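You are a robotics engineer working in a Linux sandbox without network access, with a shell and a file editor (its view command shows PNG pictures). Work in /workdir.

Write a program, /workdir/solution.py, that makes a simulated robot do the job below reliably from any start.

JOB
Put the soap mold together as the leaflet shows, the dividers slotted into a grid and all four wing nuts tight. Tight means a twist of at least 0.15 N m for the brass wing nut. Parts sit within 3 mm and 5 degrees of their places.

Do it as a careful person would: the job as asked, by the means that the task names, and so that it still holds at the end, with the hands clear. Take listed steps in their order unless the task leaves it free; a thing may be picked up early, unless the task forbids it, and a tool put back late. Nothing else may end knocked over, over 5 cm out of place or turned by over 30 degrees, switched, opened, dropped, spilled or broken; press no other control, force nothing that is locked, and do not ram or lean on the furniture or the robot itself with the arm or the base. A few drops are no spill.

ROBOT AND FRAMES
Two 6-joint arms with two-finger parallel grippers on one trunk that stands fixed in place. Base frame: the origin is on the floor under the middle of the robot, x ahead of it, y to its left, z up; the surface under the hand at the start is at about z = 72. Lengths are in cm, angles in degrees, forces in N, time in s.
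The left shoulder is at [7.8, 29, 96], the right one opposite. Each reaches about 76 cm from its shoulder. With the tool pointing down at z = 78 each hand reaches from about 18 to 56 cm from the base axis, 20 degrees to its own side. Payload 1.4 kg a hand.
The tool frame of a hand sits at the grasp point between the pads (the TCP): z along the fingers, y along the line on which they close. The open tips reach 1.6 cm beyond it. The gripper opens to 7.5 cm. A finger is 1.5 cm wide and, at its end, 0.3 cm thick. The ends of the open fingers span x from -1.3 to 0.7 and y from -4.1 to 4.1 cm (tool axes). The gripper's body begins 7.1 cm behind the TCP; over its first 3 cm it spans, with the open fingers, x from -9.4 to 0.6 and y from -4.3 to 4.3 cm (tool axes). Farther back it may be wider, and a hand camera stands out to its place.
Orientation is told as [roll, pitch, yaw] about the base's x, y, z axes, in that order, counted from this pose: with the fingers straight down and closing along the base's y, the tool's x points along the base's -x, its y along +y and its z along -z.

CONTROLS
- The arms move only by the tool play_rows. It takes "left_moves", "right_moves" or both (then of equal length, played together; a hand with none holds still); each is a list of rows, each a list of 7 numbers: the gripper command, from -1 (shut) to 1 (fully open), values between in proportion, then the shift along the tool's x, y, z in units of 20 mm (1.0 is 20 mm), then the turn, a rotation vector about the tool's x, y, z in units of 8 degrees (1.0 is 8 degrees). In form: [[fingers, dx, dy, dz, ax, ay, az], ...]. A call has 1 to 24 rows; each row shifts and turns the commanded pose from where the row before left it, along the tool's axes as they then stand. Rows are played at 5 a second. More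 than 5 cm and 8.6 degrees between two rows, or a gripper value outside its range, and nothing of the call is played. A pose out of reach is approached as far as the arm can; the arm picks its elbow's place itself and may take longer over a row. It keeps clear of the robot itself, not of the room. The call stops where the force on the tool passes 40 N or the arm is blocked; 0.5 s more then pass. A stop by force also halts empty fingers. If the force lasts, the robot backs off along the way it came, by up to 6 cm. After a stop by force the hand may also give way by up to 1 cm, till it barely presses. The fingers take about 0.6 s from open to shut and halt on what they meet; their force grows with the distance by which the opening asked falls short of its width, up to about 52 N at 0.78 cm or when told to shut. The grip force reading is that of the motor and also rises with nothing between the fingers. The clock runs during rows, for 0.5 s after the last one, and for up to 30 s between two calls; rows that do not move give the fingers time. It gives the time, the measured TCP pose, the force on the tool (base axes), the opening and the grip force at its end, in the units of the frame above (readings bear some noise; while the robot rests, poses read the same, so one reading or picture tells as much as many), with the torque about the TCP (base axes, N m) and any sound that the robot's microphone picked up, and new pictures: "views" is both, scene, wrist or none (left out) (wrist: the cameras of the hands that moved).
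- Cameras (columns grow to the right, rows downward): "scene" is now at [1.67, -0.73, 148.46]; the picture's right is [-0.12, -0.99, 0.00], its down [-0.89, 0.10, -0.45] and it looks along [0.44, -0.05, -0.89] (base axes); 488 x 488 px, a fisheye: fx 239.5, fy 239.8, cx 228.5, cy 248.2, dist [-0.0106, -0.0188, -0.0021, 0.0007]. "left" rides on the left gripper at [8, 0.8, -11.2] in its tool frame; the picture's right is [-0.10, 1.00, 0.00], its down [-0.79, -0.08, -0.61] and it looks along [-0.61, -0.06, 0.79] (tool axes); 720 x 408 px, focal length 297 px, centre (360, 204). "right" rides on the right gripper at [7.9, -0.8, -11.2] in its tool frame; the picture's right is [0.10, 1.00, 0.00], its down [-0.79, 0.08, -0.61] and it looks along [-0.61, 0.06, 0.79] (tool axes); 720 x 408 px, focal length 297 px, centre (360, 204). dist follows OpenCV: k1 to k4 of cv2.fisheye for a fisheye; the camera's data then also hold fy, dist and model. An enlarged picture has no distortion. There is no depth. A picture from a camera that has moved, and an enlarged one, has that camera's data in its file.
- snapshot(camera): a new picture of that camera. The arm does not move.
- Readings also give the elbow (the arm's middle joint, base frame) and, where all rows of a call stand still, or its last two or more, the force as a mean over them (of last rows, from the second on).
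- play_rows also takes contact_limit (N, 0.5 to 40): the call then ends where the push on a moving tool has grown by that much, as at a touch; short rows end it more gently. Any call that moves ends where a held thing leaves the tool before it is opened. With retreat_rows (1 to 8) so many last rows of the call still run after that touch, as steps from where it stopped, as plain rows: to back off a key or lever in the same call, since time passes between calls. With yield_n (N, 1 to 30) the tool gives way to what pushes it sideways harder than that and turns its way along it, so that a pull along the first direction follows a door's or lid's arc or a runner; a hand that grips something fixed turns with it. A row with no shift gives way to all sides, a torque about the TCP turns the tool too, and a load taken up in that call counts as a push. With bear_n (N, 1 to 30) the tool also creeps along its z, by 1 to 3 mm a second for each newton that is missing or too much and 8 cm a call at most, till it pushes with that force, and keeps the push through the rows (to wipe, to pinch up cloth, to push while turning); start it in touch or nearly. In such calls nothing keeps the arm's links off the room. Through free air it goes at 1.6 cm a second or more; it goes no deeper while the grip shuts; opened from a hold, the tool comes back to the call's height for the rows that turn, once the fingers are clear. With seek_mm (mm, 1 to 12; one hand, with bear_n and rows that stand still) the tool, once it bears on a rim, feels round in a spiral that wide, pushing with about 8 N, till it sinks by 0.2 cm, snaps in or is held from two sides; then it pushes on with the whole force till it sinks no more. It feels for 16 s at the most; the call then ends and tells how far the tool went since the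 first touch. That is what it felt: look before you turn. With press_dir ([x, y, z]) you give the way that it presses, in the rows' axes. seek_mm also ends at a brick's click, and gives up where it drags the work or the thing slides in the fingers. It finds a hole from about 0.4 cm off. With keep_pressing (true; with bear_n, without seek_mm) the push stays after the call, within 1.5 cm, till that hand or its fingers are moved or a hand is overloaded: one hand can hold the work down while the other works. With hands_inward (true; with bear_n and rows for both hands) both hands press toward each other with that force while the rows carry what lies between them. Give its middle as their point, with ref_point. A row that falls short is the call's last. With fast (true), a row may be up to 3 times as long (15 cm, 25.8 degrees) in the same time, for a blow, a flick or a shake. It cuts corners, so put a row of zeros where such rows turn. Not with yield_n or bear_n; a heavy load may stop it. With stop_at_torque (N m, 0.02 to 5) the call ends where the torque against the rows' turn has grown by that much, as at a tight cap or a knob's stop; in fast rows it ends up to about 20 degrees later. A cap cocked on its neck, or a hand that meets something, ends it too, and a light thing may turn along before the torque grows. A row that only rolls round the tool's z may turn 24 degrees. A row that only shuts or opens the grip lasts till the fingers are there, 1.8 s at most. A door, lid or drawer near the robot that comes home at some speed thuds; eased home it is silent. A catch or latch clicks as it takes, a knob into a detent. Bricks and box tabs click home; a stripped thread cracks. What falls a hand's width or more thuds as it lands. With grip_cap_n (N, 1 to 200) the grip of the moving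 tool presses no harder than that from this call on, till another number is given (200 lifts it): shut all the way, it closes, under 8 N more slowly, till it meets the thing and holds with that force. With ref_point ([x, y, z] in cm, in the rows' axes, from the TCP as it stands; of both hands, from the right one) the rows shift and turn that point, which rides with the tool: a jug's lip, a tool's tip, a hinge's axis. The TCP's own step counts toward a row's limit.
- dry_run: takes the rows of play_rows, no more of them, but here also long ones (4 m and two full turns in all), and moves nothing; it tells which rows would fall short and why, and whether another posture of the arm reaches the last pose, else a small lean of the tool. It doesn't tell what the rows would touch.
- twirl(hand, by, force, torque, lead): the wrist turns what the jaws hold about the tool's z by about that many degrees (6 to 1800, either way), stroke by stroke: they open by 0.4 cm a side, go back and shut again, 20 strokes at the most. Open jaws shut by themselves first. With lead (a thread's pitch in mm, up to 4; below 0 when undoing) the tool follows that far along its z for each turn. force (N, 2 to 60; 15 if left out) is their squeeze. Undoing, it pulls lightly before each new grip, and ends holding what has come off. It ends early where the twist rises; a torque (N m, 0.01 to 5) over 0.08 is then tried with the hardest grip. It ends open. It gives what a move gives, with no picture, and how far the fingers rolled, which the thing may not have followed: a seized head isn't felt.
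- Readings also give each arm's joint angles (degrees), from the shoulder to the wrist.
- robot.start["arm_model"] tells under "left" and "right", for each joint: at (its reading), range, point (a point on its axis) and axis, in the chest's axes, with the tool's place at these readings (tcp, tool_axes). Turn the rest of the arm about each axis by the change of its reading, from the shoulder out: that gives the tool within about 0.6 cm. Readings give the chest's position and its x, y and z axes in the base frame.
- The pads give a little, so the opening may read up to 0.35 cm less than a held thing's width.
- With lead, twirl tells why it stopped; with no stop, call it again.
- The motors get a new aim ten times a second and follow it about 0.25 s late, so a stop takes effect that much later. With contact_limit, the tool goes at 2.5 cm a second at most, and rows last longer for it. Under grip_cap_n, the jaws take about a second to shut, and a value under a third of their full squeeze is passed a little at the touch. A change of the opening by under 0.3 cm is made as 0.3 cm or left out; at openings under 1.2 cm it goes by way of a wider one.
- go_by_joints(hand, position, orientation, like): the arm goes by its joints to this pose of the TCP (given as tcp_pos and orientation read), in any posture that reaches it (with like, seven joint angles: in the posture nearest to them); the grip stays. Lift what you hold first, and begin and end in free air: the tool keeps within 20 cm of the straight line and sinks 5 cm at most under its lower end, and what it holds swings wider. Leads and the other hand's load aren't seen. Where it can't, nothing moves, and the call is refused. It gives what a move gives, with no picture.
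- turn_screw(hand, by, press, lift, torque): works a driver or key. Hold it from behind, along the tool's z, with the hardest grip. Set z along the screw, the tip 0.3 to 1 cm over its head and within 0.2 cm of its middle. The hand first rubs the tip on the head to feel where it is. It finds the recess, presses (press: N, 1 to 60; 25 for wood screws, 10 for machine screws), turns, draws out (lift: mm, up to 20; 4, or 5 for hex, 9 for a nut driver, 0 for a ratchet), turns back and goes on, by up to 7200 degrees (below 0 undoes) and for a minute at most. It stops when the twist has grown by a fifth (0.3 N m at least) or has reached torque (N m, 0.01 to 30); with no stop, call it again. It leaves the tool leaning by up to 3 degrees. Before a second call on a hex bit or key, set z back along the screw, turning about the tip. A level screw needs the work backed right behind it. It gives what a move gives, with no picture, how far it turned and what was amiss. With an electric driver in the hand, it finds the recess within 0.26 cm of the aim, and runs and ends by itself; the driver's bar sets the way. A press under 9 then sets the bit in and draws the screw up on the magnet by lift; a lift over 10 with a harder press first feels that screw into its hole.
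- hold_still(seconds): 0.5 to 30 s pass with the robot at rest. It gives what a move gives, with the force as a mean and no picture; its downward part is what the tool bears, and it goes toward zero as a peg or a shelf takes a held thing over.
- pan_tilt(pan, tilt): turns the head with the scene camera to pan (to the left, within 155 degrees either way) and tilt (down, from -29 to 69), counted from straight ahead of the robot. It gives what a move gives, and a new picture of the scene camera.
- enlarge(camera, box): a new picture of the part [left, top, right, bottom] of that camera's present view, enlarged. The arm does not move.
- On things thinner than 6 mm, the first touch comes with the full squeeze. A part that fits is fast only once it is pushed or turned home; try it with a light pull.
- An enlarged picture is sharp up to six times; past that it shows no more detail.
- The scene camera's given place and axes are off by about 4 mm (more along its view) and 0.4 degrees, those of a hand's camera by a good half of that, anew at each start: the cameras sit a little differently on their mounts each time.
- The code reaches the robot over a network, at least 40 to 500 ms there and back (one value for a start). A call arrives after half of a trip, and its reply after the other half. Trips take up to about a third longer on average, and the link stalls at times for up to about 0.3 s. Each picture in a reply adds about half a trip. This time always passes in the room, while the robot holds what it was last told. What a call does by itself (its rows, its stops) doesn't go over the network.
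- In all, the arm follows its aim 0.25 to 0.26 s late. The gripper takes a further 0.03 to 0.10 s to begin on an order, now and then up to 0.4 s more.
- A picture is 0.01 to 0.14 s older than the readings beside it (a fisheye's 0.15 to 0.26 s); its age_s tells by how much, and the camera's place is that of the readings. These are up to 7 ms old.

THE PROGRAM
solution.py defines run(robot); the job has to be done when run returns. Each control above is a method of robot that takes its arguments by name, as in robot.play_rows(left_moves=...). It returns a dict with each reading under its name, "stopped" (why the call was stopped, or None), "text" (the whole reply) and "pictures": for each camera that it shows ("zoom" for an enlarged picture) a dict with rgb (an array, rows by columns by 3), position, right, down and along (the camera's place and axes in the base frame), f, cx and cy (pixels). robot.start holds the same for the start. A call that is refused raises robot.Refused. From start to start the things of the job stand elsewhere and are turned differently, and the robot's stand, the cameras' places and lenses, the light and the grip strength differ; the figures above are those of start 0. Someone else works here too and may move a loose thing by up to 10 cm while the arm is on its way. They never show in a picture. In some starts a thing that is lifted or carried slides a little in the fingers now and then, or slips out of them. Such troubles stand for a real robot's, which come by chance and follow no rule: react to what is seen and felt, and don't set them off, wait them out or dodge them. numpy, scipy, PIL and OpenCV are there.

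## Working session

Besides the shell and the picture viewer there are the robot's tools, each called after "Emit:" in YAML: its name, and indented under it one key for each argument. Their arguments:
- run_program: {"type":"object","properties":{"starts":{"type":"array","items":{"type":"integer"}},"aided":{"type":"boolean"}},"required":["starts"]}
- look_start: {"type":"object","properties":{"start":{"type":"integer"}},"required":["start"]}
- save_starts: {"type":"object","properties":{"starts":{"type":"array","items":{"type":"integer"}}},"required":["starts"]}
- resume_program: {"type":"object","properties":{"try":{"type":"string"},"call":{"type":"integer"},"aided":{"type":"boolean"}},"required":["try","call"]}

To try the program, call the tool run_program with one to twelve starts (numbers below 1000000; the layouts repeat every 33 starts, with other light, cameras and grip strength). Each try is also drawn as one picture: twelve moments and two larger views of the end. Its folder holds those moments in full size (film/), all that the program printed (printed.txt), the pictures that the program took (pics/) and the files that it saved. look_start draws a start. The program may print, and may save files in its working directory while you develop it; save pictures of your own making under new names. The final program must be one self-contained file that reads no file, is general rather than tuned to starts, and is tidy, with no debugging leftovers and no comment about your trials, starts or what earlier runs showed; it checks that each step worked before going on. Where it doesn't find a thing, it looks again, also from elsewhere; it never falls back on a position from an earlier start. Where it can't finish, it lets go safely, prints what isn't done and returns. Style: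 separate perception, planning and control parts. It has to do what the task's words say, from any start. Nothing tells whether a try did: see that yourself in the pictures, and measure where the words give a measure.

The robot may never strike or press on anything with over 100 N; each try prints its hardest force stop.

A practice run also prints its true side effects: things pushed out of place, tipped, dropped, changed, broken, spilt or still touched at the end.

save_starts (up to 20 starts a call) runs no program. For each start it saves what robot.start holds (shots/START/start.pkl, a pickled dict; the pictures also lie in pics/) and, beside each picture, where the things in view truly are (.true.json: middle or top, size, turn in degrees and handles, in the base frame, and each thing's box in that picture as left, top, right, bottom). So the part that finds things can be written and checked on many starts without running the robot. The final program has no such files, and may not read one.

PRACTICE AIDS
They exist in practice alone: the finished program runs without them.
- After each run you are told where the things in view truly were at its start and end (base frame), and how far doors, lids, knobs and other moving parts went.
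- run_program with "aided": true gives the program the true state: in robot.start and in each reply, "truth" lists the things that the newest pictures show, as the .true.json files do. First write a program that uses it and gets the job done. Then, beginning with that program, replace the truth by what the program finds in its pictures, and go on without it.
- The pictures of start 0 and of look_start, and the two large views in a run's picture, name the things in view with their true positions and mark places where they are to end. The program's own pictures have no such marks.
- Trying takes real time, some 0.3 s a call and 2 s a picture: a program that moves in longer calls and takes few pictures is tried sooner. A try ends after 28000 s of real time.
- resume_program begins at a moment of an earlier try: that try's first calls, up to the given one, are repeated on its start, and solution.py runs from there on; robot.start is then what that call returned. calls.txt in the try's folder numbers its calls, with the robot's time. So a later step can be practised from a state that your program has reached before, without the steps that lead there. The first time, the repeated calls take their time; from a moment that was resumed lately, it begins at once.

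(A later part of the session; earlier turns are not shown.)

```bash
cd /workdir/dev; sed -n 1,300p src/h_skills.py
```

```text
# ======================================================================================
# Control: taking, setting down and fitting parts
# ======================================================================================

HOVER = 0.5                  # how high a part is held over what it is to go into
TAPS, TAPS_PER_LOOK = 48, 8
THREAD, LEAD_IN = 0.1, 0.45  # the studs' pitch, and how far a nut sinks over a stud before its thread takes
TIGHT = 0.26                 # the twist, in N m, at which a nut is left
WING_ROOM = 4.6              # an opening at which the fingers pass round a nut's wings


class Astray(Trouble):
    """A thing is not where it was believed to be."""

    def __init__(self, body, what):
        super().__init__(f"the {body.kind} {what}")
        self.body = body


class Bench:
    """What is known of the things on the table."""

    def __init__(self, things):
        self.things, self.fitted, self.tight = things, [], []
        self.base = next(body for body in things if body.kind == "base")

    def groups(self):
        """Bodies that move together."""
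        mold = [self.base] + self.fitted
        return [mold] + rigid_groups([body for body in self.things if body not in mold])

    def loose(self, kind):
        return [body for body in self.things if body.kind == kind and body not in self.fitted]

    def free_seats(self, kind, base_pose=None):
        base_pose = self.base.pose if base_pose is None else base_pose
        taken = [apply(inverse(self.base.pose), body.position) for body in self.fitted if body.kind == kind]
        return [[base_pose @ pose for pose in seat] for seat in seats_of(kind)
                if all(length(seat[0][:2, 3] - place[:2]) > 1.5 for place in taken)]

    def terrain(self, *without):
        return Terrain([body for body in self.things if body not in without])


def clamped(hold, kind):
    """A part's pose in the tool's axes once the jaws have centred it and turned it square to themselves."""
    normal = hold[:3, 2 if pinches(inverse(hold)) else 1]
    aim = Y * np.sign(normal[1])
    hold = twisted(hold, np.r_[0, 0, 0, unit(np.cross(normal, aim)) * angle_between(normal, aim)], GRIP_POINT)
    return shifted(hold, -Y * apply(hold, Z * HUB_HEIGHT / 2 * (kind == "nut"))[1])


def play_of(load, tool, eye):
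    """How a part may be off in the fingers. A nut is too small to show how far it is from the camera."""
    if load.kind == "nut":
        sight = tool_axes(apply(load.pose, Z) - eye, tool[:3, 1])
        return np.hstack([spread_of((0.25, 0.04, 0), 0, sight), spread_of(0, (2, 3, 5), tool[:3, :3])])
    shift, pitch = (0.15, 1.2) if load.kind == "green divider" else (0.3, 3.0)
    return spread_of((shift, 0.04, shift), (0.4, pitch, 0.4), tool[:3, :3])


def feet(body, pose=None):
    """The two ends of a part's lower edge."""
    reach = 0.0 if body.kind == "nut" else body.shape.high[0] - 1.0
    return apply(body.pose if pose is None else pose, [(x, 0, body.shape.low[2]) for x in both(reach)])


class Hands:
    """The robot's ways of handling parts, each checked by sight and by feel."""

    def __init__(self, rig, bench):
        self.rig, self.bench = rig, bench
        self.views = []                   # the pictures of the last look
        self.origin = None                # the tool's pose when it took its load

    # ---- looking ----

    def look(self, arm, unsure=None, slack=(0.4, 3), wide=None, close=None):
        """Fits the hand, its load and the things near it to new pictures.

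        A body that is unsure may be off by the slack, in cm and degrees. Wide is a point to show with the head
        camera too, close one to enlarge.
        """
        if arm.stretched:
            self.rig.pause(1.0)
        trim, hold, arm.trim = arm.trim, arm.hold, np.eye(4)
        if arm.load:
            arm.take_hold(arm.load, arm.settled_hold)
        self.views = [self.rig.hand_view(arm)] + ([self.rig.close_view(arm, close, 7)] if close is not None else [])
        riders = len(self.views)
        if wide is not None:
            self.views.append(self.rig.head_view_of(wide, 36))
        hand = Body("robot", arm.tool, PALM)
        movers = [hand] + self.views + self.bench.things
        before, outcomes = [mover.pose for mover in movers], []
        for doubt in (1, 3):
            set_poses(movers, before)
            match = self._match(arm, hand, riders, unsure, slack, doubt)
            qualities = [match.quality(*some) for some in ([], [arm.load], [unsure]) if match.expected(*some) > 10] or [0]
            outcomes.append((np.mean(qualities) / doubt ** 0.15, match, [mover.pose for mover in movers]))
            if min(qualities) > 0.4:
                break
        _, match, poses = max(outcomes, key=lambda outcome: outcome[0])
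        if match.quality() > 0.15:
            set_poses(movers, poses)
            trim = hand.pose @ inverse(arm.model.tool(arm.true_joints))
            hold = inverse(hand.pose) @ arm.load.pose if arm.load else None
        else:
            set_poses(movers, before)
        arm.trim, arm.hold = trim, hold
        if arm.load:
            slide = twist_between(arm.settled_hold, hold)
            if length(slide[:3]) > 0.4 or length(slide[3:]) > 4 * DEG:
                arm.take_hold(arm.load, hold)
        return match

    def _match(self, arm, hand, riders, unsure, slack, doubt):
        """Fits first the hand to the things round it, then its load, then all together.

        The first views ride on the hand. They say little about their own distance, which is left to the arm's model.
        """
        views, things, load = self.views, self.bench.things, [arm.load] if arm.load else []
        groups = [[body for body in group if body is not arm.load] for group in self.bench.groups()]
        groups = [group for group in groups
                  if any(b.kind not in ROUGH_KINDS and length(b.position - hand.position) < 32 for b in group)]
        targets = [body for group in groups for body in group if body.kind not in ROUGH_KINDS]
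        sight = tool_axes(hand.position - views[0].eye, hand.pose[:3, 1])
        main = [Freedom(views[:riders] + [hand] + load, hand.position, doubt * spread_of((0.25, 0.25, 0.03), 0.5, sight))]
        main += [freedom for group in groups if unsure in group for freedom in resting_freedoms(group, *slack)]
        main += [Freedom([view], view.eye, spread_of(0.15, 0.15)) for view in views[riders:]]
        others = [sliding(group, 0.15, 4 if group[0].kind == "nut" else 0.5) for group in groups if unsure not in group]
        fit(views, targets, main, things, searches=2 + (doubt > 1), gap=6.0)
        if load:
            main.append(Freedom(load, apply(hand.pose, GRIP_POINT),
                                play_of(arm.load, hand.pose, views[0].eye) * doubt ** 0.7))
            fit(views, load, main[-1:], things, searches=2, gap=4.0)
        return fit(views, load + targets, main + others, things, searches=0, gap=5.0)

    def inspect(self, arm, body):
        """Finds out just how a body near the hand rests on the table."""
        believed, things = body.pose, self.bench.things
        if body.kind == "nut":
            quality = self.look(arm, body, (0.4, 10), close=body.position).quality(body)
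            if quality < 0.4:
                others = [other for other in things if other is not body]
                spot = brass_near(self.views, apply(believed, 0.85 * Z), others)
                rival, nut = identify_nut(self.views, spot, others, 0.3)
                report("  identify", round(rival, 2), nut.pose[2, 2].round(2), nut.position - believed[:3, 3])
                if rival > quality:
                    quality, body.pose = rival, nut.pose
        else:
            quality = self.look(arm, body, (0.4, 2.5), wide=body.position).quality(body)
            group = next(group for group in self.bench.groups() if body in group)
            if quality > 0.6 * LEAST_QUALITY and find_lengthwise(self.views, group, body, things):
                report("  lengthwise", round(quality, 2), body.position - believed[:3, 3])
                quality = self.look(arm, body, (0.4, 2.5), wide=body.position).quality(body)
        report("  inspect", round(quality, 2))
        if quality < LEAST_QUALITY:
            body.pose = believed
            raise Astray(body, "is not where it was")
        if body.kind.endswith("wall"):
            face_grooves(self.views, body, things)

    # ---- moving ----

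    def _check(self, arm, done):
        if arm.load and (arm.width < 0.12 or "left the tool" in (self.rig.stop or "")):
            body, arm.load, arm.hold = arm.load, None, None
            raise Astray(body, "has slipped out of the fingers")
        if not done:
            raise Trouble(f"the {arm.hand} arm was stopped: {self.rig.stop}")

    def line(self, arm, *goals, **options):
        self._check(arm, self.rig.line(arm, *goals, **options))

    def _fly(self, arm, joints):
        for _ in range(3):
            legs = way_through_air(arm, self.bench.terrain(arm.load), joints)
            path = [step for leg, pace in zip(legs, (2.0, 3.0, 2.0)) if np.abs(leg[-1] - leg[0]).max() > 0.002
                    for step in spaced(arm.side, leg, pace)]
            done = not path or self.rig.follow({arm: path})
            if self.rig.stop != OUT_OF_REACH:
                break
        self._check(arm, done)

    def park(self, arm):
        parked = posture(PARKED, arm.side)
        if np.abs(arm.joints - parked).max() > 5 * DEG:
            arm.trim = np.eye(4)
            self._fly(arm, parked)

    def travel(self, arm, tool, alone=True):
        """Takes a hand through the air to a pose, with the other arm out of the way."""
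        for other in self.rig.arms:
            if other is not arm and alone:
                self.park(other)
        if length(arm.tool[:3, 3] - tool[:3, 3]) > 8:
            arm.trim = np.eye(4)
        self._fly(arm, arm.joints_for(tool))

    def back_off(self, arm, distance=3.5):
        """Draws the hand up from where it is, leaning toward its own axis as far as the reach asks."""
        tool = arm.tool
        for lean in (0.5, 1, 3):
            goal = shifted(tool, distance * unit(Z - lean * tool[:3, 2]))
            if joint_margin(arm.joints_for(goal)) > 0:
                break
        self.line(arm, goal)

    def let_go(self, arm, opening):
        arm.load = arm.hold = None
        self.rig.set_opening([arm], opening)

    # ---- taking and setting down ----

    def take(self, pick):
        """Takes a body and lifts it a little. Tells False if a look has shown that the pick must be planned anew."""
        arm, body, rig = pick.arm, pick.body, self.rig
        arm.opening = pick.opening
        self.travel(arm, pick.before(pick.tool))
        planned, small = level_pose(body), body.kind == "nut"
        self.inspect(arm, body)
        report("take", arm.hand, body.kind, tw(planned, body.pose), "skew", pick.skew / DEG)
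        change = twist_between(planned, level_pose(body))
        if length(change[:3]) > 1.0 or length(change[3:]) > 12 * DEG:
            return False
        tool = pick.tool
        self.line(arm, pick.before(tool), shifted(tool, Z * (0.15 if small else 0)), pace=1.0)
        if small:
            rig.settle(arm, tool, FINGER_TIP, [0.12, 0.25, 0.07] + [2 * DEG] * 3, 4)
        report("  down", (inverse(tool) @ arm.tool)[:3, 3], tw(tool, arm.tool)[2:])
        rig.set_opening([arm], 0, grip_cap_n=200)
        report("  shut", arm.width, (inverse(tool) @ arm.tool)[:3, 3])
        surplus = 0 if pick.skewed else arm.width - grip_width(body.kind, pick.grasp)
        if arm.width < 0.12 or not -0.4 < surplus < (0.05 if small else 0.4):
            self.let_go(arm, pick.opening)
            self.back_off(arm)
            raise Astray(body, "did not come to sit well in the fingers")
        turned = twisted(body.pose, np.r_[0, 0, 0, pick.skew], apply(tool, GRIP_POINT))
        arm.take_hold(body, clamped(inverse(arm.tool) @ turned, body.kind))
        self.origin = arm.tool
        self.line(arm, shifted(arm.tool, Z * 2.0), pace=0.8)
        return True

    def touch_down(self, arm, tool):
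        """Lowers the hand past a pose till it stays behind its command, because the load has met the table."""
        press = min(arm.press_depth(4), 0.5)
        for depth in press + np.array([0.1, 0.35, 0.6, 0.85]):
            self.line(arm, shifted(tool, -Z * depth), pace=0.3, free=False)
            report("  touch", round(depth, 2), round(arm.tool[2, 3] - tool[2, 3], 2), self.rig.reply[arm.hand + "_ft_force"])
            if arm.tool[2, 3] - (tool[2, 3] - depth) > max(0.6 * press, 0.2):
                return

    def set_down(self, arm, rest, grasp):
        """Sets the load down on the table and finds out how it has come to rest."""
        body = arm.load
        tool = resting_tools(body.kind, rest[None], grasp[None])[0, 0]
        self.travel(arm, shifted(tool, Z * 2.0))
        self.line(arm, shifted(tool, Z * 0.4), pace=0.8)
        self.touch_down(arm, tool)
        report("  set", tw(tool, arm.tool))
        landed = body.pose
        if pinches(grasp) and rest[2, 2] > 0.9:
            self.let_go(arm, arm.width + 0.7)
            away = -unit(tool[:3, 2] * (1, 1, 0))
            self.line(arm, shifted(arm.tool, 2.0 * away + 0.3 * Z), pace=0.4, free=False)
        else:
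            self.let_go(arm, min(arm.width + 2.0, FULL_OPENING))
        self.back_off(arm)
        body.pose = shifted(rest, (landed[:3, 3] - rest[:3, 3]) * (1, 1, 0))
        planned = body.pose
        self.inspect(arm, body)
        report("  lies", tw(planned, body.pose))

    def put_back(self, arm):
        """Returns the load to where it was taken."""
        self.travel(arm, shifted(self.origin, Z * 2.5))
        self.line(arm, shifted(self.origin, Z * 0.4), pace=0.8)
        self.touch_down(arm, self.origin)
        self.let_go(arm, min(arm.width + 1.4, FULL_OPENING))
        self.back_off(arm)

    # ---- drawing the base ----

    def draw_base(self, goal):
        """Draws the base to a goal with both hands on its near studs."""
        rig, base = self.rig, self.bench.base
        grasps = {arm: stud_grasp(arm, self.bench.terrain(base), base, goal)[1] for arm in rig.arms}
        for arm in rig.arms:
            self.park(arm)
        for arm, grasp in grasps.items():
            arm.opening = 2.6
            self.travel(arm, shifted(base.pose @ grasp, Z * 5), alone=False)
            if self.look(arm, base, (0.3, 1)).quality(base) < LEAST_QUALITY:
                raise Astray(base, "is not where it was")
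        for arm, grasp in grasps.items():
            self.line(arm, shifted(base.pose @ grasp, Z * 4.5), base.pose @ grasp, pace=1.2)
        rig.set_opening(rig.arms, 0, grip_cap_n=200)
        report("studs", [arm.width for arm in rig.arms])
        if min(arm.width for arm in rig.arms) > 0.2:
```

```bash
cd /workdir/dev; sed -n 300,570p src/h_skills.py
```

```text
        if min(arm.width for arm in rig.arms) > 0.2:
            holds = {arm: inverse(base.pose) @ arm.tool for arm in rig.arms}
            aim = base.pose
            for _ in range(3):
                start, aim = aim, twisted(aim, twist_between(base.pose, goal), aim[:3, 3])
                count = int(length(aim[:3, 3] - start[:3, 3]) / 1.0) + 2
                poses = np.array([blend(start, aim, share) for share in np.linspace(0, 1, count)[1:]])
                paths = {arm: arm.joints_for(poses @ holds[arm]) for arm in rig.arms}
                good = min(np.cumprod((joint_margin(path) > 0) & (body_margin(np.nan_to_num(path), arm.side) > 0)).sum()
                           for arm, path in paths.items())
                if good == 0 or not rig.follow({arm: list(path[:good]) for arm, path in paths.items()}, free=False):
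                    break
                studs = [apply(arm.tool @ inverse(holds[arm]), (-STUD_X, arm.side * STUD_Y, STUD_TOP - 3)) for arm in rig.arms]
                yaw = np.arctan2(*(studs[0] - studs[1])[1::-1]) - np.pi / 2
                base.pose = flat(*np.mean(studs, 0)[:2], TABLE_Z, yaw) @ frame(X * STUD_X)
                if good < len(poses) or length(base.position - goal[:3, 3]) < 0.6:
                    break
            for arm in rig.arms:
                report("drawn", tw(goal @ holds[arm], arm.tool), rig.reply[arm.hand + "_ft_force"])
            rig.follow({arm: [arm.joints] for arm in rig.arms}, free=False)
        rig.set_opening(rig.arms, 2.6)
        for arm in rig.arms:
            self.line(arm, shifted(arm.tool, Z * 5.5))
        planned = base.pose
        match = self.look(rig.arms[0], base, (0.4, 1), wide=base.position)
        report("base", round(match.quality(base), 2), tw(planned, base.pose), tw(goal, base.pose))

    # ---- fitting ----

    def over(self, seat, height, offset=(0, 0)):
        """The pose at a height over a seat that is given in the base's axes."""
        return shifted(self.bench.base.pose @ seat, np.r_[offset, height])

    def height_over(self, body, seat):
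        """How high the higher end of a part is over its seat."""
        return float((feet(body) - feet(body, self.over(seat, 0)))[:, 2].max())

    def align(self, arm, seat, height):
        """Brings the load near a place over its seat and finds out just where it is."""
        body, base = arm.load, self.bench.base
        for _ in range(4):
            match = self.look(arm, base, (0.2, 0.5), wide=0.6 * body.position + 0.4 * base.position,
                              close=body.position if body.kind == "nut" else None)
            miss = feet(body) - feet(body, self.over(seat, height))
            report("  align", round(match.quality(body), 2), round(match.quality(base), 2), miss.ravel(), tw(inverse(arm.hold), self.grasp)[[0, 2, 4]], truth_miss(self, arm), arm.joints[2] / DEG // 1)
            if match.quality(base, *self.bench.fitted) < LEAST_QUALITY:
                raise Astray(base, "is not where it was")
            if match.quality(body) < 0.6 * LEAST_QUALITY:
                raise Trouble(f"the {body.kind} does not sit in the fingers as it should")
            if body.kind.endswith("wall") and face_grooves(self.views, body, self.bench.things, 0.4):
                arm.take_hold(body, inverse(arm.tool) @ body.pose)
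                raise Trouble(f"the {body.kind} faces the wrong way")
            if np.abs(miss).max() < 0.8:
                return
            self.line(arm, self.over(seat, height) @ inverse(arm.hold), pace=0.8)

    def tap(self, arm, seat, level, search):
        """Lifts the load just clear of a level at which it meets the mold and lowers it; tells if it has gone in."""
        body, aim = arm.load, search.aim()
        enough, lever = 0.22 if body.kind == "nut" else 0.55, body.shape.high[0] - 1.0
        tool = self.over(seat, level + aim[2], aim[:2]) @ flat(0, 0, 0, aim[3] / lever) @ inverse(arm.hold)
        way = [shifted(arm.tool, Z * max(tool[2, 3] + HOVER - arm.tool[2, 3], 0))]
        self._check(arm, self.rig.land(arm, way + [shifted(tool, Z * HOVER * share) for share in (1, 1, 0.5, 0)], 2.0))
        ends = feet(body) - feet(body, self.over(seat, level))
        landing = np.r_[ends.mean(0), (ends[1] - ends[0]) @ body.pose[:3, 1] / 2]
        for newtons, least in ((2.5, 0.12), (3.0, 0.3), (3.0, 0.45), (0, np.inf)):
            sunk = level + search.height - self.height_over(body, seat)
            if not least < sunk < enough:
                break
            self._check(arm, self.rig.press(arm, newtons))
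        report("  tap", sunk > enough, aim + search.drift, search.drift, landing, round(sunk, 2), truth_miss(self, arm))
        if sunk < enough:
            search.missed(aim, landing)
        else:
            search.landing = aim, landing
        return sunk > enough

    def enter(self, arm, seat):
        """Taps about over a seat till the load goes in; gives how much higher than believed the seat is felt to be.

        A green divider goes in twice: with its own slots, and then into those of the white ones.
        """
        kind = arm.load.kind
        levels = [HANDLING[kind].level] + [DIVIDER_HEIGHT / 2] * (kind == "green divider")
        self.grasp = inverse(arm.hold)   # DEV
        self.travel(arm, self.over(seat, levels[0] + 1.1) @ inverse(arm.hold))
        self.align(arm, seat, levels[0] + 0.8)
        search = SeatSearch(unit(arm.tool[:3, 3] - self.views[0].eye), kind != "nut")
        for number in range(1, TAPS):
            if not self.tap(arm, seat, levels[0], search):
                if number % TAPS_PER_LOOK == 0:
                    self.lower(arm, seat, levels[0] + search.height + 0.8)
                    self.align(arm, seat, levels[0] + search.height + 0.8)
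            elif len(levels) > 1:
                levels.pop(0)
                self.lower(arm, seat, levels[0] + search.height + HOVER + 0.2)
            elif kind != "nut" or self.catch_thread(arm, seat):
                return search.height
            else:
                search.missed(*search.landing)
        self.lower(arm, seat, HANDLING[kind].level + 1.3)
        raise Trouble(f"the {kind} does not go into its seat")

    def lower(self, arm, seat, height, wiggle=0.0):
        """Lowers the load to a height over its seat; with a wiggle, it also leads it round in circles there."""
        goal, angles = self.over(seat, height), np.linspace(0, 4 * np.pi, 17)
        sizes = wiggle * np.sin(angles / 4) ** 0.5 if wiggle else []
        poses = [goal] + [goal @ flat(size * np.cos(angle), size * np.sin(angle), 0, 0.1 * size * np.sin(1.5 * angle))
                          for size, angle in zip(sizes, angles)]
        tools = np.array(poses) @ inverse(arm.hold)
        path = self.rig.line_path(arm, tools[:1], 0.6) + list(arm.joints_for(tools)[1:])
        self._check(arm, self.rig.follow({arm: path}, free=False))

    def push_home(self, arm, seat):
        """Lowers a load that has gone in onto its seat; where it sticks, it is eased and tried again."""
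        body, top = arm.load, HANDLING[arm.load.kind].level
        for wiggle, enough in ((0, 0.35), (0, 0.35), (0.4, 0.9), (0.7, 0.9), (0.7, 0.9), (1.0, 0.9)):
            self.lower(arm, seat, max(self.height_over(body, seat) - 2.0, -0.4) if wiggle else -0.4, wiggle)
            height = self.height_over(body, seat)
            report("  home", wiggle, (feet(body) - feet(body, self.over(seat, 0))).ravel(), self.rig.reply[arm.hand + "_ft_force"], truth_miss(self, arm))
            if height < enough:
                return True
            if not wiggle:
                self.lower(arm, seat, min(height + 0.5, top - 0.5))
        return False

    def sight_in_mold(self, arm, body):
        """A copy of a fitted part as new pictures show it: at its believed height, unless another fits clearly better."""
        bench, small = self.bench, body.kind == "nut"
        others = [other for other in bench.things if other is not body]
        for again in (False, True):
            if again:
                self.travel(arm, shifted(arm.tool, Z * 4 + Y * 5 * arm.side))
            match = self.look(arm, bench.base, (0.2, 0.5), wide=None if small and not again else bench.base.position,
                              close=body.position if small else None)
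            if match.quality(bench.base, *bench.fitted) < LEAST_QUALITY:
                raise Astray(bench.base, "is not where it was")
            rated = []
            for rise, doubt in ((0, 0.0), (0.3, 0.12)):
                seen = Body(body.kind, body.pose)
                spread = spread_of((0.03, 0.03, 0.03 + rise), (0, 0, 8) if small else (0, 0.1 + 4 * rise, 0), body.pose[:3, :3])
                quality = fit(self.views, [seen], [Freedom([seen], seen.position, spread)], others, 2, 3.0).quality()
                rated.append((quality - doubt, seen))
            quality, seen = max(rated, key=lambda pair: pair[0])
            report("  seen", [(round(q, 2), round(b.position[2] - body.position[2], 2)) for q, b in rated], round(tw(body.pose, seen.pose)[5]))
            if quality > 0.6 * LEAST_QUALITY:
                return seen
        bench.fitted.remove(body)
        raise Astray(body, "has not stayed in the mold")

    def fit_in(self, arm, goal):
        """Lowers the load into its seat, lets go of it and checks that it sits there."""
        body, seat = arm.load, inverse(self.bench.base.pose) @ goal
        felt = shifted(seat, Z * self.enter(arm, seat))
        for _ in range(3):
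            if not self.push_home(arm, felt):
                self.lower(arm, felt, HANDLING[body.kind].level + 1.3)
                raise Trouble(f"the {body.kind} sticks on the way to its seat")
            grasp = inverse(arm.hold)
            self.let_go(arm, arm.width + 1.2)
            body.pose = self.over(seat, 0)
            self.bench.fitted.append(body)
            self.back_off(arm)
            seen = self.sight_in_mold(arm, body)
            if self.height_over(seen, seat) < 0.3:
                return
            self.travel(arm, shifted(seen.pose @ grasp, Z * 3))
            self.line(arm, seen.pose @ grasp, pace=0.8)
            self.grip(arm, body, seen.pose)
            self.bench.fitted.remove(body)
            felt = seat
        raise Trouble(f"the {body.kind} does not stay down in its seat")

    def grip(self, arm, body, pose):
        """Shuts the fingers on a part in the mold."""
        self.rig.set_opening([arm], 0)
        if not abs(arm.width - HANDLING[body.kind].thickness) < 0.28:
            self.let_go(arm, HANDLING[body.kind].thickness + 1.2)
            raise Trouble(f"the fingers did not close well on the {body.kind} in the mold")
        arm.take_hold(body, clamped(inverse(arm.tool) @ pose, body.kind))

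    # ---- screwing ----

    def wind(self, arm, axis, angle, newtons=0.0, step=7.5 * DEG, **options):
        """Turns the hand about an upright axis, bearing down a little; tells whether the twist has stopped it."""
        shares = np.linspace(0, 1, int(abs(angle) / step) + 2)[1:]
        path = arm.joints_for(np.array([twisted(arm.tool, np.r_[0, 0, 0, Z * angle * share], axis) for share in shares]))
        if joint_margin(path).min() < -1 * DEG:
            raise Trouble(f"the {arm.hand} arm cannot turn round the stud")
        commands = [command + Chain(joints, arm.side).bend(-Z * newtons)
                    for command, joints in zip(arm.commands_along(path), path)]
        done = self.rig.send({arm: commands}, **options)
        resisted = "torque grew" in (self.rig.stop or "")
        self._check(arm, done or resisted)
        return resisted

    def catch_thread(self, arm, seat):
        """Gives a nut on a stud's tip half a turn, and tries with a light pull whether its thread has taken."""
        nut, axis = arm.load, self.over(seat, 0)[:3, 3]
        start = yaw_of(arm.tool)
        cocked = self.wind(arm, axis, -190 * DEG, newtons=2.0, stop_at_torque=0.2)
        low = nut.position[2]
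        if not cocked:
            self._check(arm, self.rig.press(arm, -max(4.0, 0.9 / Chain(arm.joints, arm.side).give(Z))))
        report("  catch", cocked, round(low - axis[2], 2), round(nut.position[2] - low, 2), truth_miss(self, arm))
        if not cocked and nut.position[2] - low < 0.3:
            self.rig.follow({arm: [arm.joints]}, free=False)
            return True
        self.wind(arm, axis, (start - yaw_of(arm.tool)) % (2 * np.pi), newtons=-1.0)
        self.lower(arm, seat, HANDLING["nut"].level + 0.8)
        return False

    def regrip(self, arm, nut, look):
        """Takes a nut on its stud by the hub, with the wrist wound back; gives the turn that a stroke can make."""
        axis = nut.position
        start = yaw_of(stroke_start(arm, axis))
        short = (start - yaw_of(nut.pose) + 10 * DEG) % np.pi - 10 * DEG
        tool = flat(*axis, start - short) @ HUB_GRASP
        arm.opening = WING_ROOM
        if length(arm.tool[:3, 3] - tool[:3, 3]) < 1.5:
            self.wind(arm, axis, (yaw_of(tool) - yaw_of(arm.tool) + 30 * DEG) % (2 * np.pi) - 30 * DEG)
        else:
            self.travel(arm, shifted(tool, Z * 2.5))
        grasp = inverse(nut.pose) @ tool
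        if look:
            nut.pose = self.sight_in_mold(arm, nut).pose
            nut.pose[2, 3] = max(nut.position[2], TABLE_Z + NUT_SEAT)
        miss = twist_between(arm.tool, nut.pose @ grasp)
        if length(miss[:3]) > 1.0 or length(miss[3:]) > 5 * DEG:
            self.line(arm, nut.pose @ grasp, pace=0.8)
        self.rig.settle(arm, nut.pose @ grasp, FINGER_TIP, [0.12, 0.2, 0.1] + [2 * DEG] * 3, 3)
        self.grip(arm, nut, nut.pose)
        return short - np.pi

    def release_nut(self, arm, height):
        """Lets go of a nut that is on a stud, at about a height over its seat."""
        nut = arm.load
        self.let_go(arm, WING_ROOM)
        seat = min((self.over(seat[0], max(height, 0))[:3, 3] for seat in seats_of("nut")),
                   key=lambda place: length(place - nut.position))
        nut.pose = flat(*seat, yaw_of(nut.pose))
        if nut not in self.bench.fitted:
            self.bench.fitted.append(nut)

    def start_nut(self, arm, goal):
        """Brings the held nut onto a stud's thread."""
        self.enter(arm, inverse(self.bench.base.pose) @ goal)
        self.release_nut(arm, HANDLING["nut"].level - LEAD_IN - THREAD / 2)

    def tighten(self, arm, nut):
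        """Turns a nut down by half turns till it resists, and tries once more, slowly, that it does."""
        for stroke in range(24):
            angle = self.regrip(arm, nut, look=stroke % 4 == 0)
            axis, yaw = nut.position.copy(), yaw_of(arm.tool)
            resisted = self.wind(arm, axis, angle, stop_at_torque=TIGHT)
            first = yaw_of(arm.tool)   # DEV
            tight = resisted and self.wind(arm, axis, -16 * DEG, step=1.5 * DEG, stop_at_torque=TIGHT)
            turned = (yaw - yaw_of(arm.tool) + 0.2) % (2 * np.pi) - 0.2
            if resisted: report("  stroke", stroke, round(turned / DEG), round(wrap(first - yaw_of(arm.tool)) / DEG), tight, true_of(nut) and true_of(nut)["foot_top_z"])   # DEV
            self.release_nut(arm, axis[2] - TABLE_Z - NUT_SEAT - THREAD * turned / (2 * np.pi))
            if tight:
                self.back_off(arm, 2.5)
                if self.sight_in_mold(arm, nut).position[2] > TABLE_Z + NUT_SEAT + 0.3:
                    raise Trouble("a nut binds before it is down on its bar")
                return
        raise Trouble("a nut does not come tight")
```

```bash
cd /workdir/dev; cat src/a_geometry.py src/b_models.py
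```

```text
"""Assembles the soap mold with two soft arms, steered by the cameras.

Parts of this file: geometry, part models, perception, arm model, planning, control, the job.
Lengths are in cm; angles are in radians unless a name or a comment says degrees.
"""
import collections
import itertools

import cv2
import numpy as np
from scipy import ndimage
from scipy.optimize import least_squares
from scipy.spatial import ConvexHull
from scipy.spatial.transform import Rotation

# ======================================================================================
# Geometry
# ======================================================================================

X, Y, Z = np.eye(3)
DEG = np.pi / 180
TOOL_DOWN = np.diag([-1.0, 1.0, -1.0])


class Trouble(Exception):
    """A step did not work out."""


def unit(v):
    v = np.asarray(v, float)
    return v / np.maximum(np.linalg.norm(v, axis=-1, keepdims=True), 1e-12)


def length(v):
    return float(np.linalg.norm(v))


def wrap(angle):
    return (angle + np.pi) % (2 * np.pi) - np.pi


def turn(vector):
    """The rotation matrix of a rotation vector."""
    return cv2.Rodrigues(np.array(vector, float))[0]


def turn_of(rotation):
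    """The rotation vector of a rotation matrix."""
    return Rotation.from_matrix(rotation).as_rotvec()


def frame(position=(0, 0, 0), rotation=None):
    pose = np.eye(4)
    pose[:3, 3] = position
    if rotation is not None:
        pose[:3, :3] = rotation
    return pose


def flat(x, y, z, yaw=0.0):
    return frame((x, y, z), turn(Z * yaw))


def inverse(pose):
    return frame(-pose[:3, :3].T @ pose[:3, 3], pose[:3, :3].T)


def apply(pose, points):
    return np.asarray(points, float) @ pose[:3, :3].T + pose[:3, 3]


def carried(poses, points):
    """Points in the axes of many poses."""
    return points @ np.swapaxes(poses[..., :3, :3], -1, -2) + poses[..., None, :3, 3]


def yaw_of(pose):
    return float(np.arctan2(pose[1, 0], pose[0, 0]))


def shifted(pose, shift):
    return frame(pose[:3, 3] + shift, pose[:3, :3])


def twisted(pose, twist, pivot):
    """The pose after a shift twist[:3] and a turn twist[3:] about the pivot."""
    rotation = turn(twist[3:])
    return frame(pivot + rotation @ (pose[:3, 3] - pivot) + twist[:3], rotation @ pose[:3, :3])


def twist_between(start, end):
    return np.r_[end[:3, 3] - start[:3, 3], turn_of(end[:3, :3] @ start[:3, :3].T)]


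def blend(start, end, share):
    return twisted(start, twist_between(start, end) * share, start[:3, 3])


def angle_between(a, b):
    return float(np.arccos(np.clip(unit(a) @ unit(b), -1, 1)))


def tool_rotation(degrees):
    """The tool's axes for [roll, pitch, yaw] as the robot tells them."""
    return Rotation.from_euler("xyz", degrees, degrees=True).as_matrix() @ TOOL_DOWN


def tool_degrees(rotation):
    return Rotation.from_matrix(rotation @ TOOL_DOWN).as_euler("xyz", degrees=True)


def tool_axes(approach, closing):
    """The tool's axes with z along approach and y as near to closing as can be."""
    z = unit(approach)
    y = unit(closing - z * (closing @ z))
    return np.column_stack([np.cross(y, z), y, z])


# ======================================================================================
# Models of the kit and of the gripper, as unions of convex solids
# ======================================================================================

TABLE_Z = 72.0
PLATE = np.array([20.9, 28.9, 2.4])
STUD_X, STUD_Y, STUD_TOP = 8.6, 11.3, 9.65
WALL_HEIGHT, DIVIDER_HEIGHT, BAR_HEIGHT = 5.0, 4.4, 1.2
NUT_SEAT = PLATE[2] + WALL_HEIGHT + BAR_HEIGHT
HOLE_SIDE = 0.3                       # a long wall's holes lie this far behind its middle
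WHITE_PLACES = (-2.467, 2.467)
GREEN_PLACES = (-6.48, -2.16, 2.16, 6.48)
RACK_PITCH, RACK_FLOOR = 4.2, 0.8
HUB, HUB_HEIGHT, WING_SPAN = 1.5, 1.07, 3.4   # a nut's hub and wings

TABLE, PINE, OAK, RACK, DARK, GREEN, WHITE, SHEET, LINER, BRASS, STEEL, HOLE, FINGER, ROBOT, UNKNOWN = range(15)


class Solid:
    """The convex hull of some corners: its face planes and its edges.

    A decal is a thin patch that shows only its upper (1) or lower (-1) outline.
    """

    def __init__(self, corners, material, decal=0):
        corners = np.array(corners, float)
        hull = ConvexHull(corners)
        _, first, face = np.unique(hull.equations.round(4) + 0.0, axis=0, return_index=True,
                                   return_inverse=True)
        self.corners, self.material = corners[hull.vertices], material
        self.planes = hull.equations[first]
        self.edges = []
        for i, j in zip(*np.nonzero(hull.neighbors > np.arange(len(face))[:, None])):
            normals = self.planes[face[[i, hull.neighbors[i, j]]], :3]
            if normals[0] @ normals[1] < 0.9999 and not (decal and (decal * normals[:, 2]).max() < 0.5):
                self.edges.append((*corners[np.delete(hull.simplices[i], j)], *normals))


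def box(x, y, z, material, decal=0):
    return Solid(list(itertools.product(x, y, z)), material, decal)


def slab(outline, y, material):
    """An outline in x and z, drawn out along y."""
    return Solid([(x, side, z) for x, z in outline for side in y], material)


def round_solid(x, y, rings, material, decal=0, sides=12):
    """A body of revolution about an upright axis, from (height, radius) pairs."""
    angles = (np.arange(sides) + 0.5) * 2 * np.pi / sides
    grow = 2 / (1 + np.cos(np.pi / sides))
    return Solid([(x + grow * r * np.cos(a), y + grow * r * np.sin(a), z)
                  for z, r in rings for a in angles], material, decal)


def panel(x0, x1, z0, z1, cuts):
    """A rectangle with its corners cut: bottom left, bottom right, top right, top left."""
    a, b, c, d = cuts
    return [(x0, z0 + a), (x0 + a, z0), (x1 - b, z0), (x1, z0 + b),
            (x1, z1 - c), (x1 - c, z1), (x0 + d, z1), (x0, z1 - d)]


def both(half):
    return (-half, half)


class Shape:
    """Solids, with points spread along their edges for matching against pictures.

    On edges that are shorter than a length, the points count for more.
    """

    def __init__(self, solids, spacing=0.2, short=0.01):
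        self.solids = solids
        rows = []
        for solid in solids:
            for a, b, n1, n2 in solid.edges:
                stress = np.clip(short / length(b - a), 1, 4)
                count = max(1, int(round(length(b - a) / spacing * stress)))
                for i in range(count):
                    rows.append(np.r_[a + (b - a) * (i + 0.5) / count, unit(b - a), n1, n2,
                                      length(b - a) / count * stress, (i * 0.618034 + len(rows) * 1e-9) % 1])
        rows = np.array(rows)
        self.points, self.tangents = rows[:, 0:3], rows[:, 3:6]
        self.normals1, self.normals2 = rows[:, 6:9], rows[:, 9:12]
        self.spacing, self.rank = rows[:, 12], rows[:, 13]
        self.crease = (self.normals1 * self.normals2).sum(1) < 0.8
        corners = np.vstack([solid.corners for solid in solids])
        self.low, self.high = corners.min(0), corners.max(0)
        self.corners = np.array(list(itertools.product(*zip(self.low, self.high))))


def base_shape():
    top = PLATE[2]
    solids = [box(both(PLATE[0] / 2), both(PLATE[1] / 2), (0.25, top), OAK),
              box(both(6.53), both(10.03), (top, top + 0.01), LINER, decal=1)]
    for x, y in itertools.product(both(STUD_X), both(STUD_Y)):
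        solids.append(round_solid(x, y, [(top, 0.32), (STUD_TOP - 0.15, 0.32), (STUD_TOP, 0.2)], STEEL))
    return Shape(solids)


def long_wall_shape():
    h, cut, near, far = WALL_HEIGHT / 2, 0.12, STUD_Y - 0.74, STUD_Y + 0.74
    solids = [box(both(13.4), (-0.6, 1.1), both(h), PINE),
              slab(panel(-near, near, -h, h, [cut] * 4), (-1.1, -0.6), PINE),
              slab(panel(far, 13.4, -h, h, [cut, 0, 0, cut]), (-1.1, -0.6), PINE),
              slab(panel(-13.4, -far, -h, h, [0, cut, cut, 0]), (-1.1, -0.6), PINE)]
    solids += [round_solid(x, HOLE_SIDE, [(h, 0.33), (h + 0.01, 0.33)], HOLE, decal=1)
               for x in both(STUD_Y)]
    return Shape(solids)


def short_wall_shape():
    h, cut, lead = WALL_HEIGHT / 2, 0.3, 0.1
    near, far = WHITE_PLACES[1] - 0.25, WHITE_PLACES[1] + 0.25
    return Shape([slab(panel(-7.65, 7.65, -h, h, [cut] * 4), (-0.18, 0.7), PINE),
                  slab(panel(-near, near, -h, h, [lead] * 4), (-0.7, -0.18), PINE),
                  slab(panel(far, 7.65, -h, h, [lead, cut, cut, lead]), (-0.7, -0.18), PINE),
                  slab(panel(-7.65, -far, -h, h, [cut, lead, lead, cut]), (-0.7, -0.18), PINE)])


def divider_shape(half, slots, up, material):
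    """A divider whose slots open upward (up = 1) or downward (up = -1)."""
    h, cut, lead = DIVIDER_HEIGHT / 2, 0.25, 0.2
    stops = [-half] + [x + side for x in slots for side in both(0.24)] + [half]
    outlines = [panel(-half, half, -h, -0.05, [cut, cut, 0, 0])]
    outlines += [panel(a, b, -0.05, h, [0, 0, cut if b == half else lead, cut if a == -half else lead])
                 for a, b in zip(stops[::2], stops[1::2])]
    return Shape([slab([(x, up * z) for x, z in outline], both(0.2), material) for outline in outlines], short=1.6)


def bar_shape():
    h = BAR_HEIGHT / 2
    return Shape([box(both(9.9), both(1.0), both(h), DARK)]
                 + [round_solid(x, 0, [(h, 0.33), (h + 0.01, 0.33)], HOLE, decal=1)
                    for x in both(STUD_X)])


def nut_shape():
    """The origin is the middle of the hub's underside; the wings spread along x and rise along z."""
    wing = [(0.7, 0.3), (1.5, 0.7), (WING_SPAN / 2, 1.53), (1.33, 1.9), (0.62, 1.03)]
    return Shape([round_solid(0, 0, [(0, HUB / 2), (0.95, HUB / 2), (HUB_HEIGHT, 0.63)], BRASS, sides=16),
                  round_solid(0, 0, [(HUB_HEIGHT, 0.33), (HUB_HEIGHT + 0.01, 0.33)], UNKNOWN, decal=1),
                  round_solid(0, 0, [(-0.01, 0.39), (0, 0.39)], UNKNOWN, decal=-1)]
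                 + [slab([(side * x, z) for x, z in wing], both(0.15), BRASS) for side in both(1)],
                 spacing=0.1)


def rack_shape(half_x, half_y, rail_x):
    """A divider holder; its dividers run along x."""
    return Shape([box(both(half_x), both(half_y), (0, RACK_FLOOR), RACK)]
                 + [box((x - 0.6, x + 0.6), both(half_y), (RACK_FLOOR, 2.0), RACK) for x in both(rail_x)])


SHAPES = {
    "base": base_shape(),
    "long wall": long_wall_shape(),
    "short wall": short_wall_shape(),
    "white divider": divider_shape(10.9, GREEN_PLACES, 1, WHITE),
    "green divider": divider_shape(7.1, WHITE_PLACES, -1, GREEN),
    "bar": bar_shape(),
    "nut": nut_shape(),
    "white rack": rack_shape(9.0, 4.2, 7.9),
    "green rack": rack_shape(5.2, 8.4, 4.1),
    "leaflet": Shape([slab([(0, 0), (0, 0.4), (14.0, 26.5), (14.5, 26.3)], both(21.0), SHEET)], spacing=0.5),
}
REVERSIBLE = ("long wall", "short wall", "bar")        # the same either way up
HALF_ROLL, END_OVER_END = frame(rotation=turn(X * np.pi)), frame(rotation=turn(Y * np.pi))

FINGER_TIP = np.array([0.1, 0.0, 1.55])
FINGER_SECTIONS = [(1.55, -0.52, 0.24), (-1.14, -2.52, 0.72), (-3.9, -4.24, 1.87), (-6.3, -9.0, 2.6)]


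def finger_shape(side, material, sections):
    """A finger in tool axes, with its pad at y = 0, from sections of (z, least x, thickness)."""
    return Shape([Solid([(x, side * y, z) for z, back, thick in pair for x in (back, 0.7) for y in (0, thick)],
                        material) for pair in zip(sections, sections[1:])])


FINGERS = {side: finger_shape(side, ROBOT, FINGER_SECTIONS) for side in both(1)}
PALM = Shape([box((-9.4, 0.7), both(4.3), (-10.1, -6.3), ROBOT),
              round_solid(-4.4, 0, [(-19.5, 3.2), (-10.1, 3.2)], ROBOT)], spacing=1.0)
CAMERA_STICK = Shape([box((6.3, 9.6), both(2.2), (-13.5, -9.9), ROBOT),
                      box((0.0, 7.0), both(1.5), (-14.0, -11.0), ROBOT)], spacing=1.0)
ARM_LINKS = [Shape([round_solid(0, 0, [(-4.5, radius), (span + 4.5, radius)], ROBOT, sides=8)], spacing=5.0)
             for span, radius in ((26.4, 5.0), (25.2, 6.0), (7.4, 4.8))]


class Body:
    """A thing in the room with its believed pose."""

    def __init__(self, kind, pose, shape=None):
        self.kind, self.pose = kind, pose
        self.shape = shape or SHAPES[kind]
        self.setbacks = []                # the arms and grasps with which handling it has failed

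    @property
    def position(self):
        return self.pose[:3, 3]

    @property
    def fallen(self):
        """Whether it is a wall, a divider or a bar that does not stand upright."""
        return self.kind != "nut" and self.pose[2, 2] < 0.998


def gripper_bodies(tool, width):
    return [Body("robot", tool @ frame((0, side * width / 2, 0)), FINGERS[side]) for side in both(1)] \
        + [Body("robot", tool, PALM)]
```

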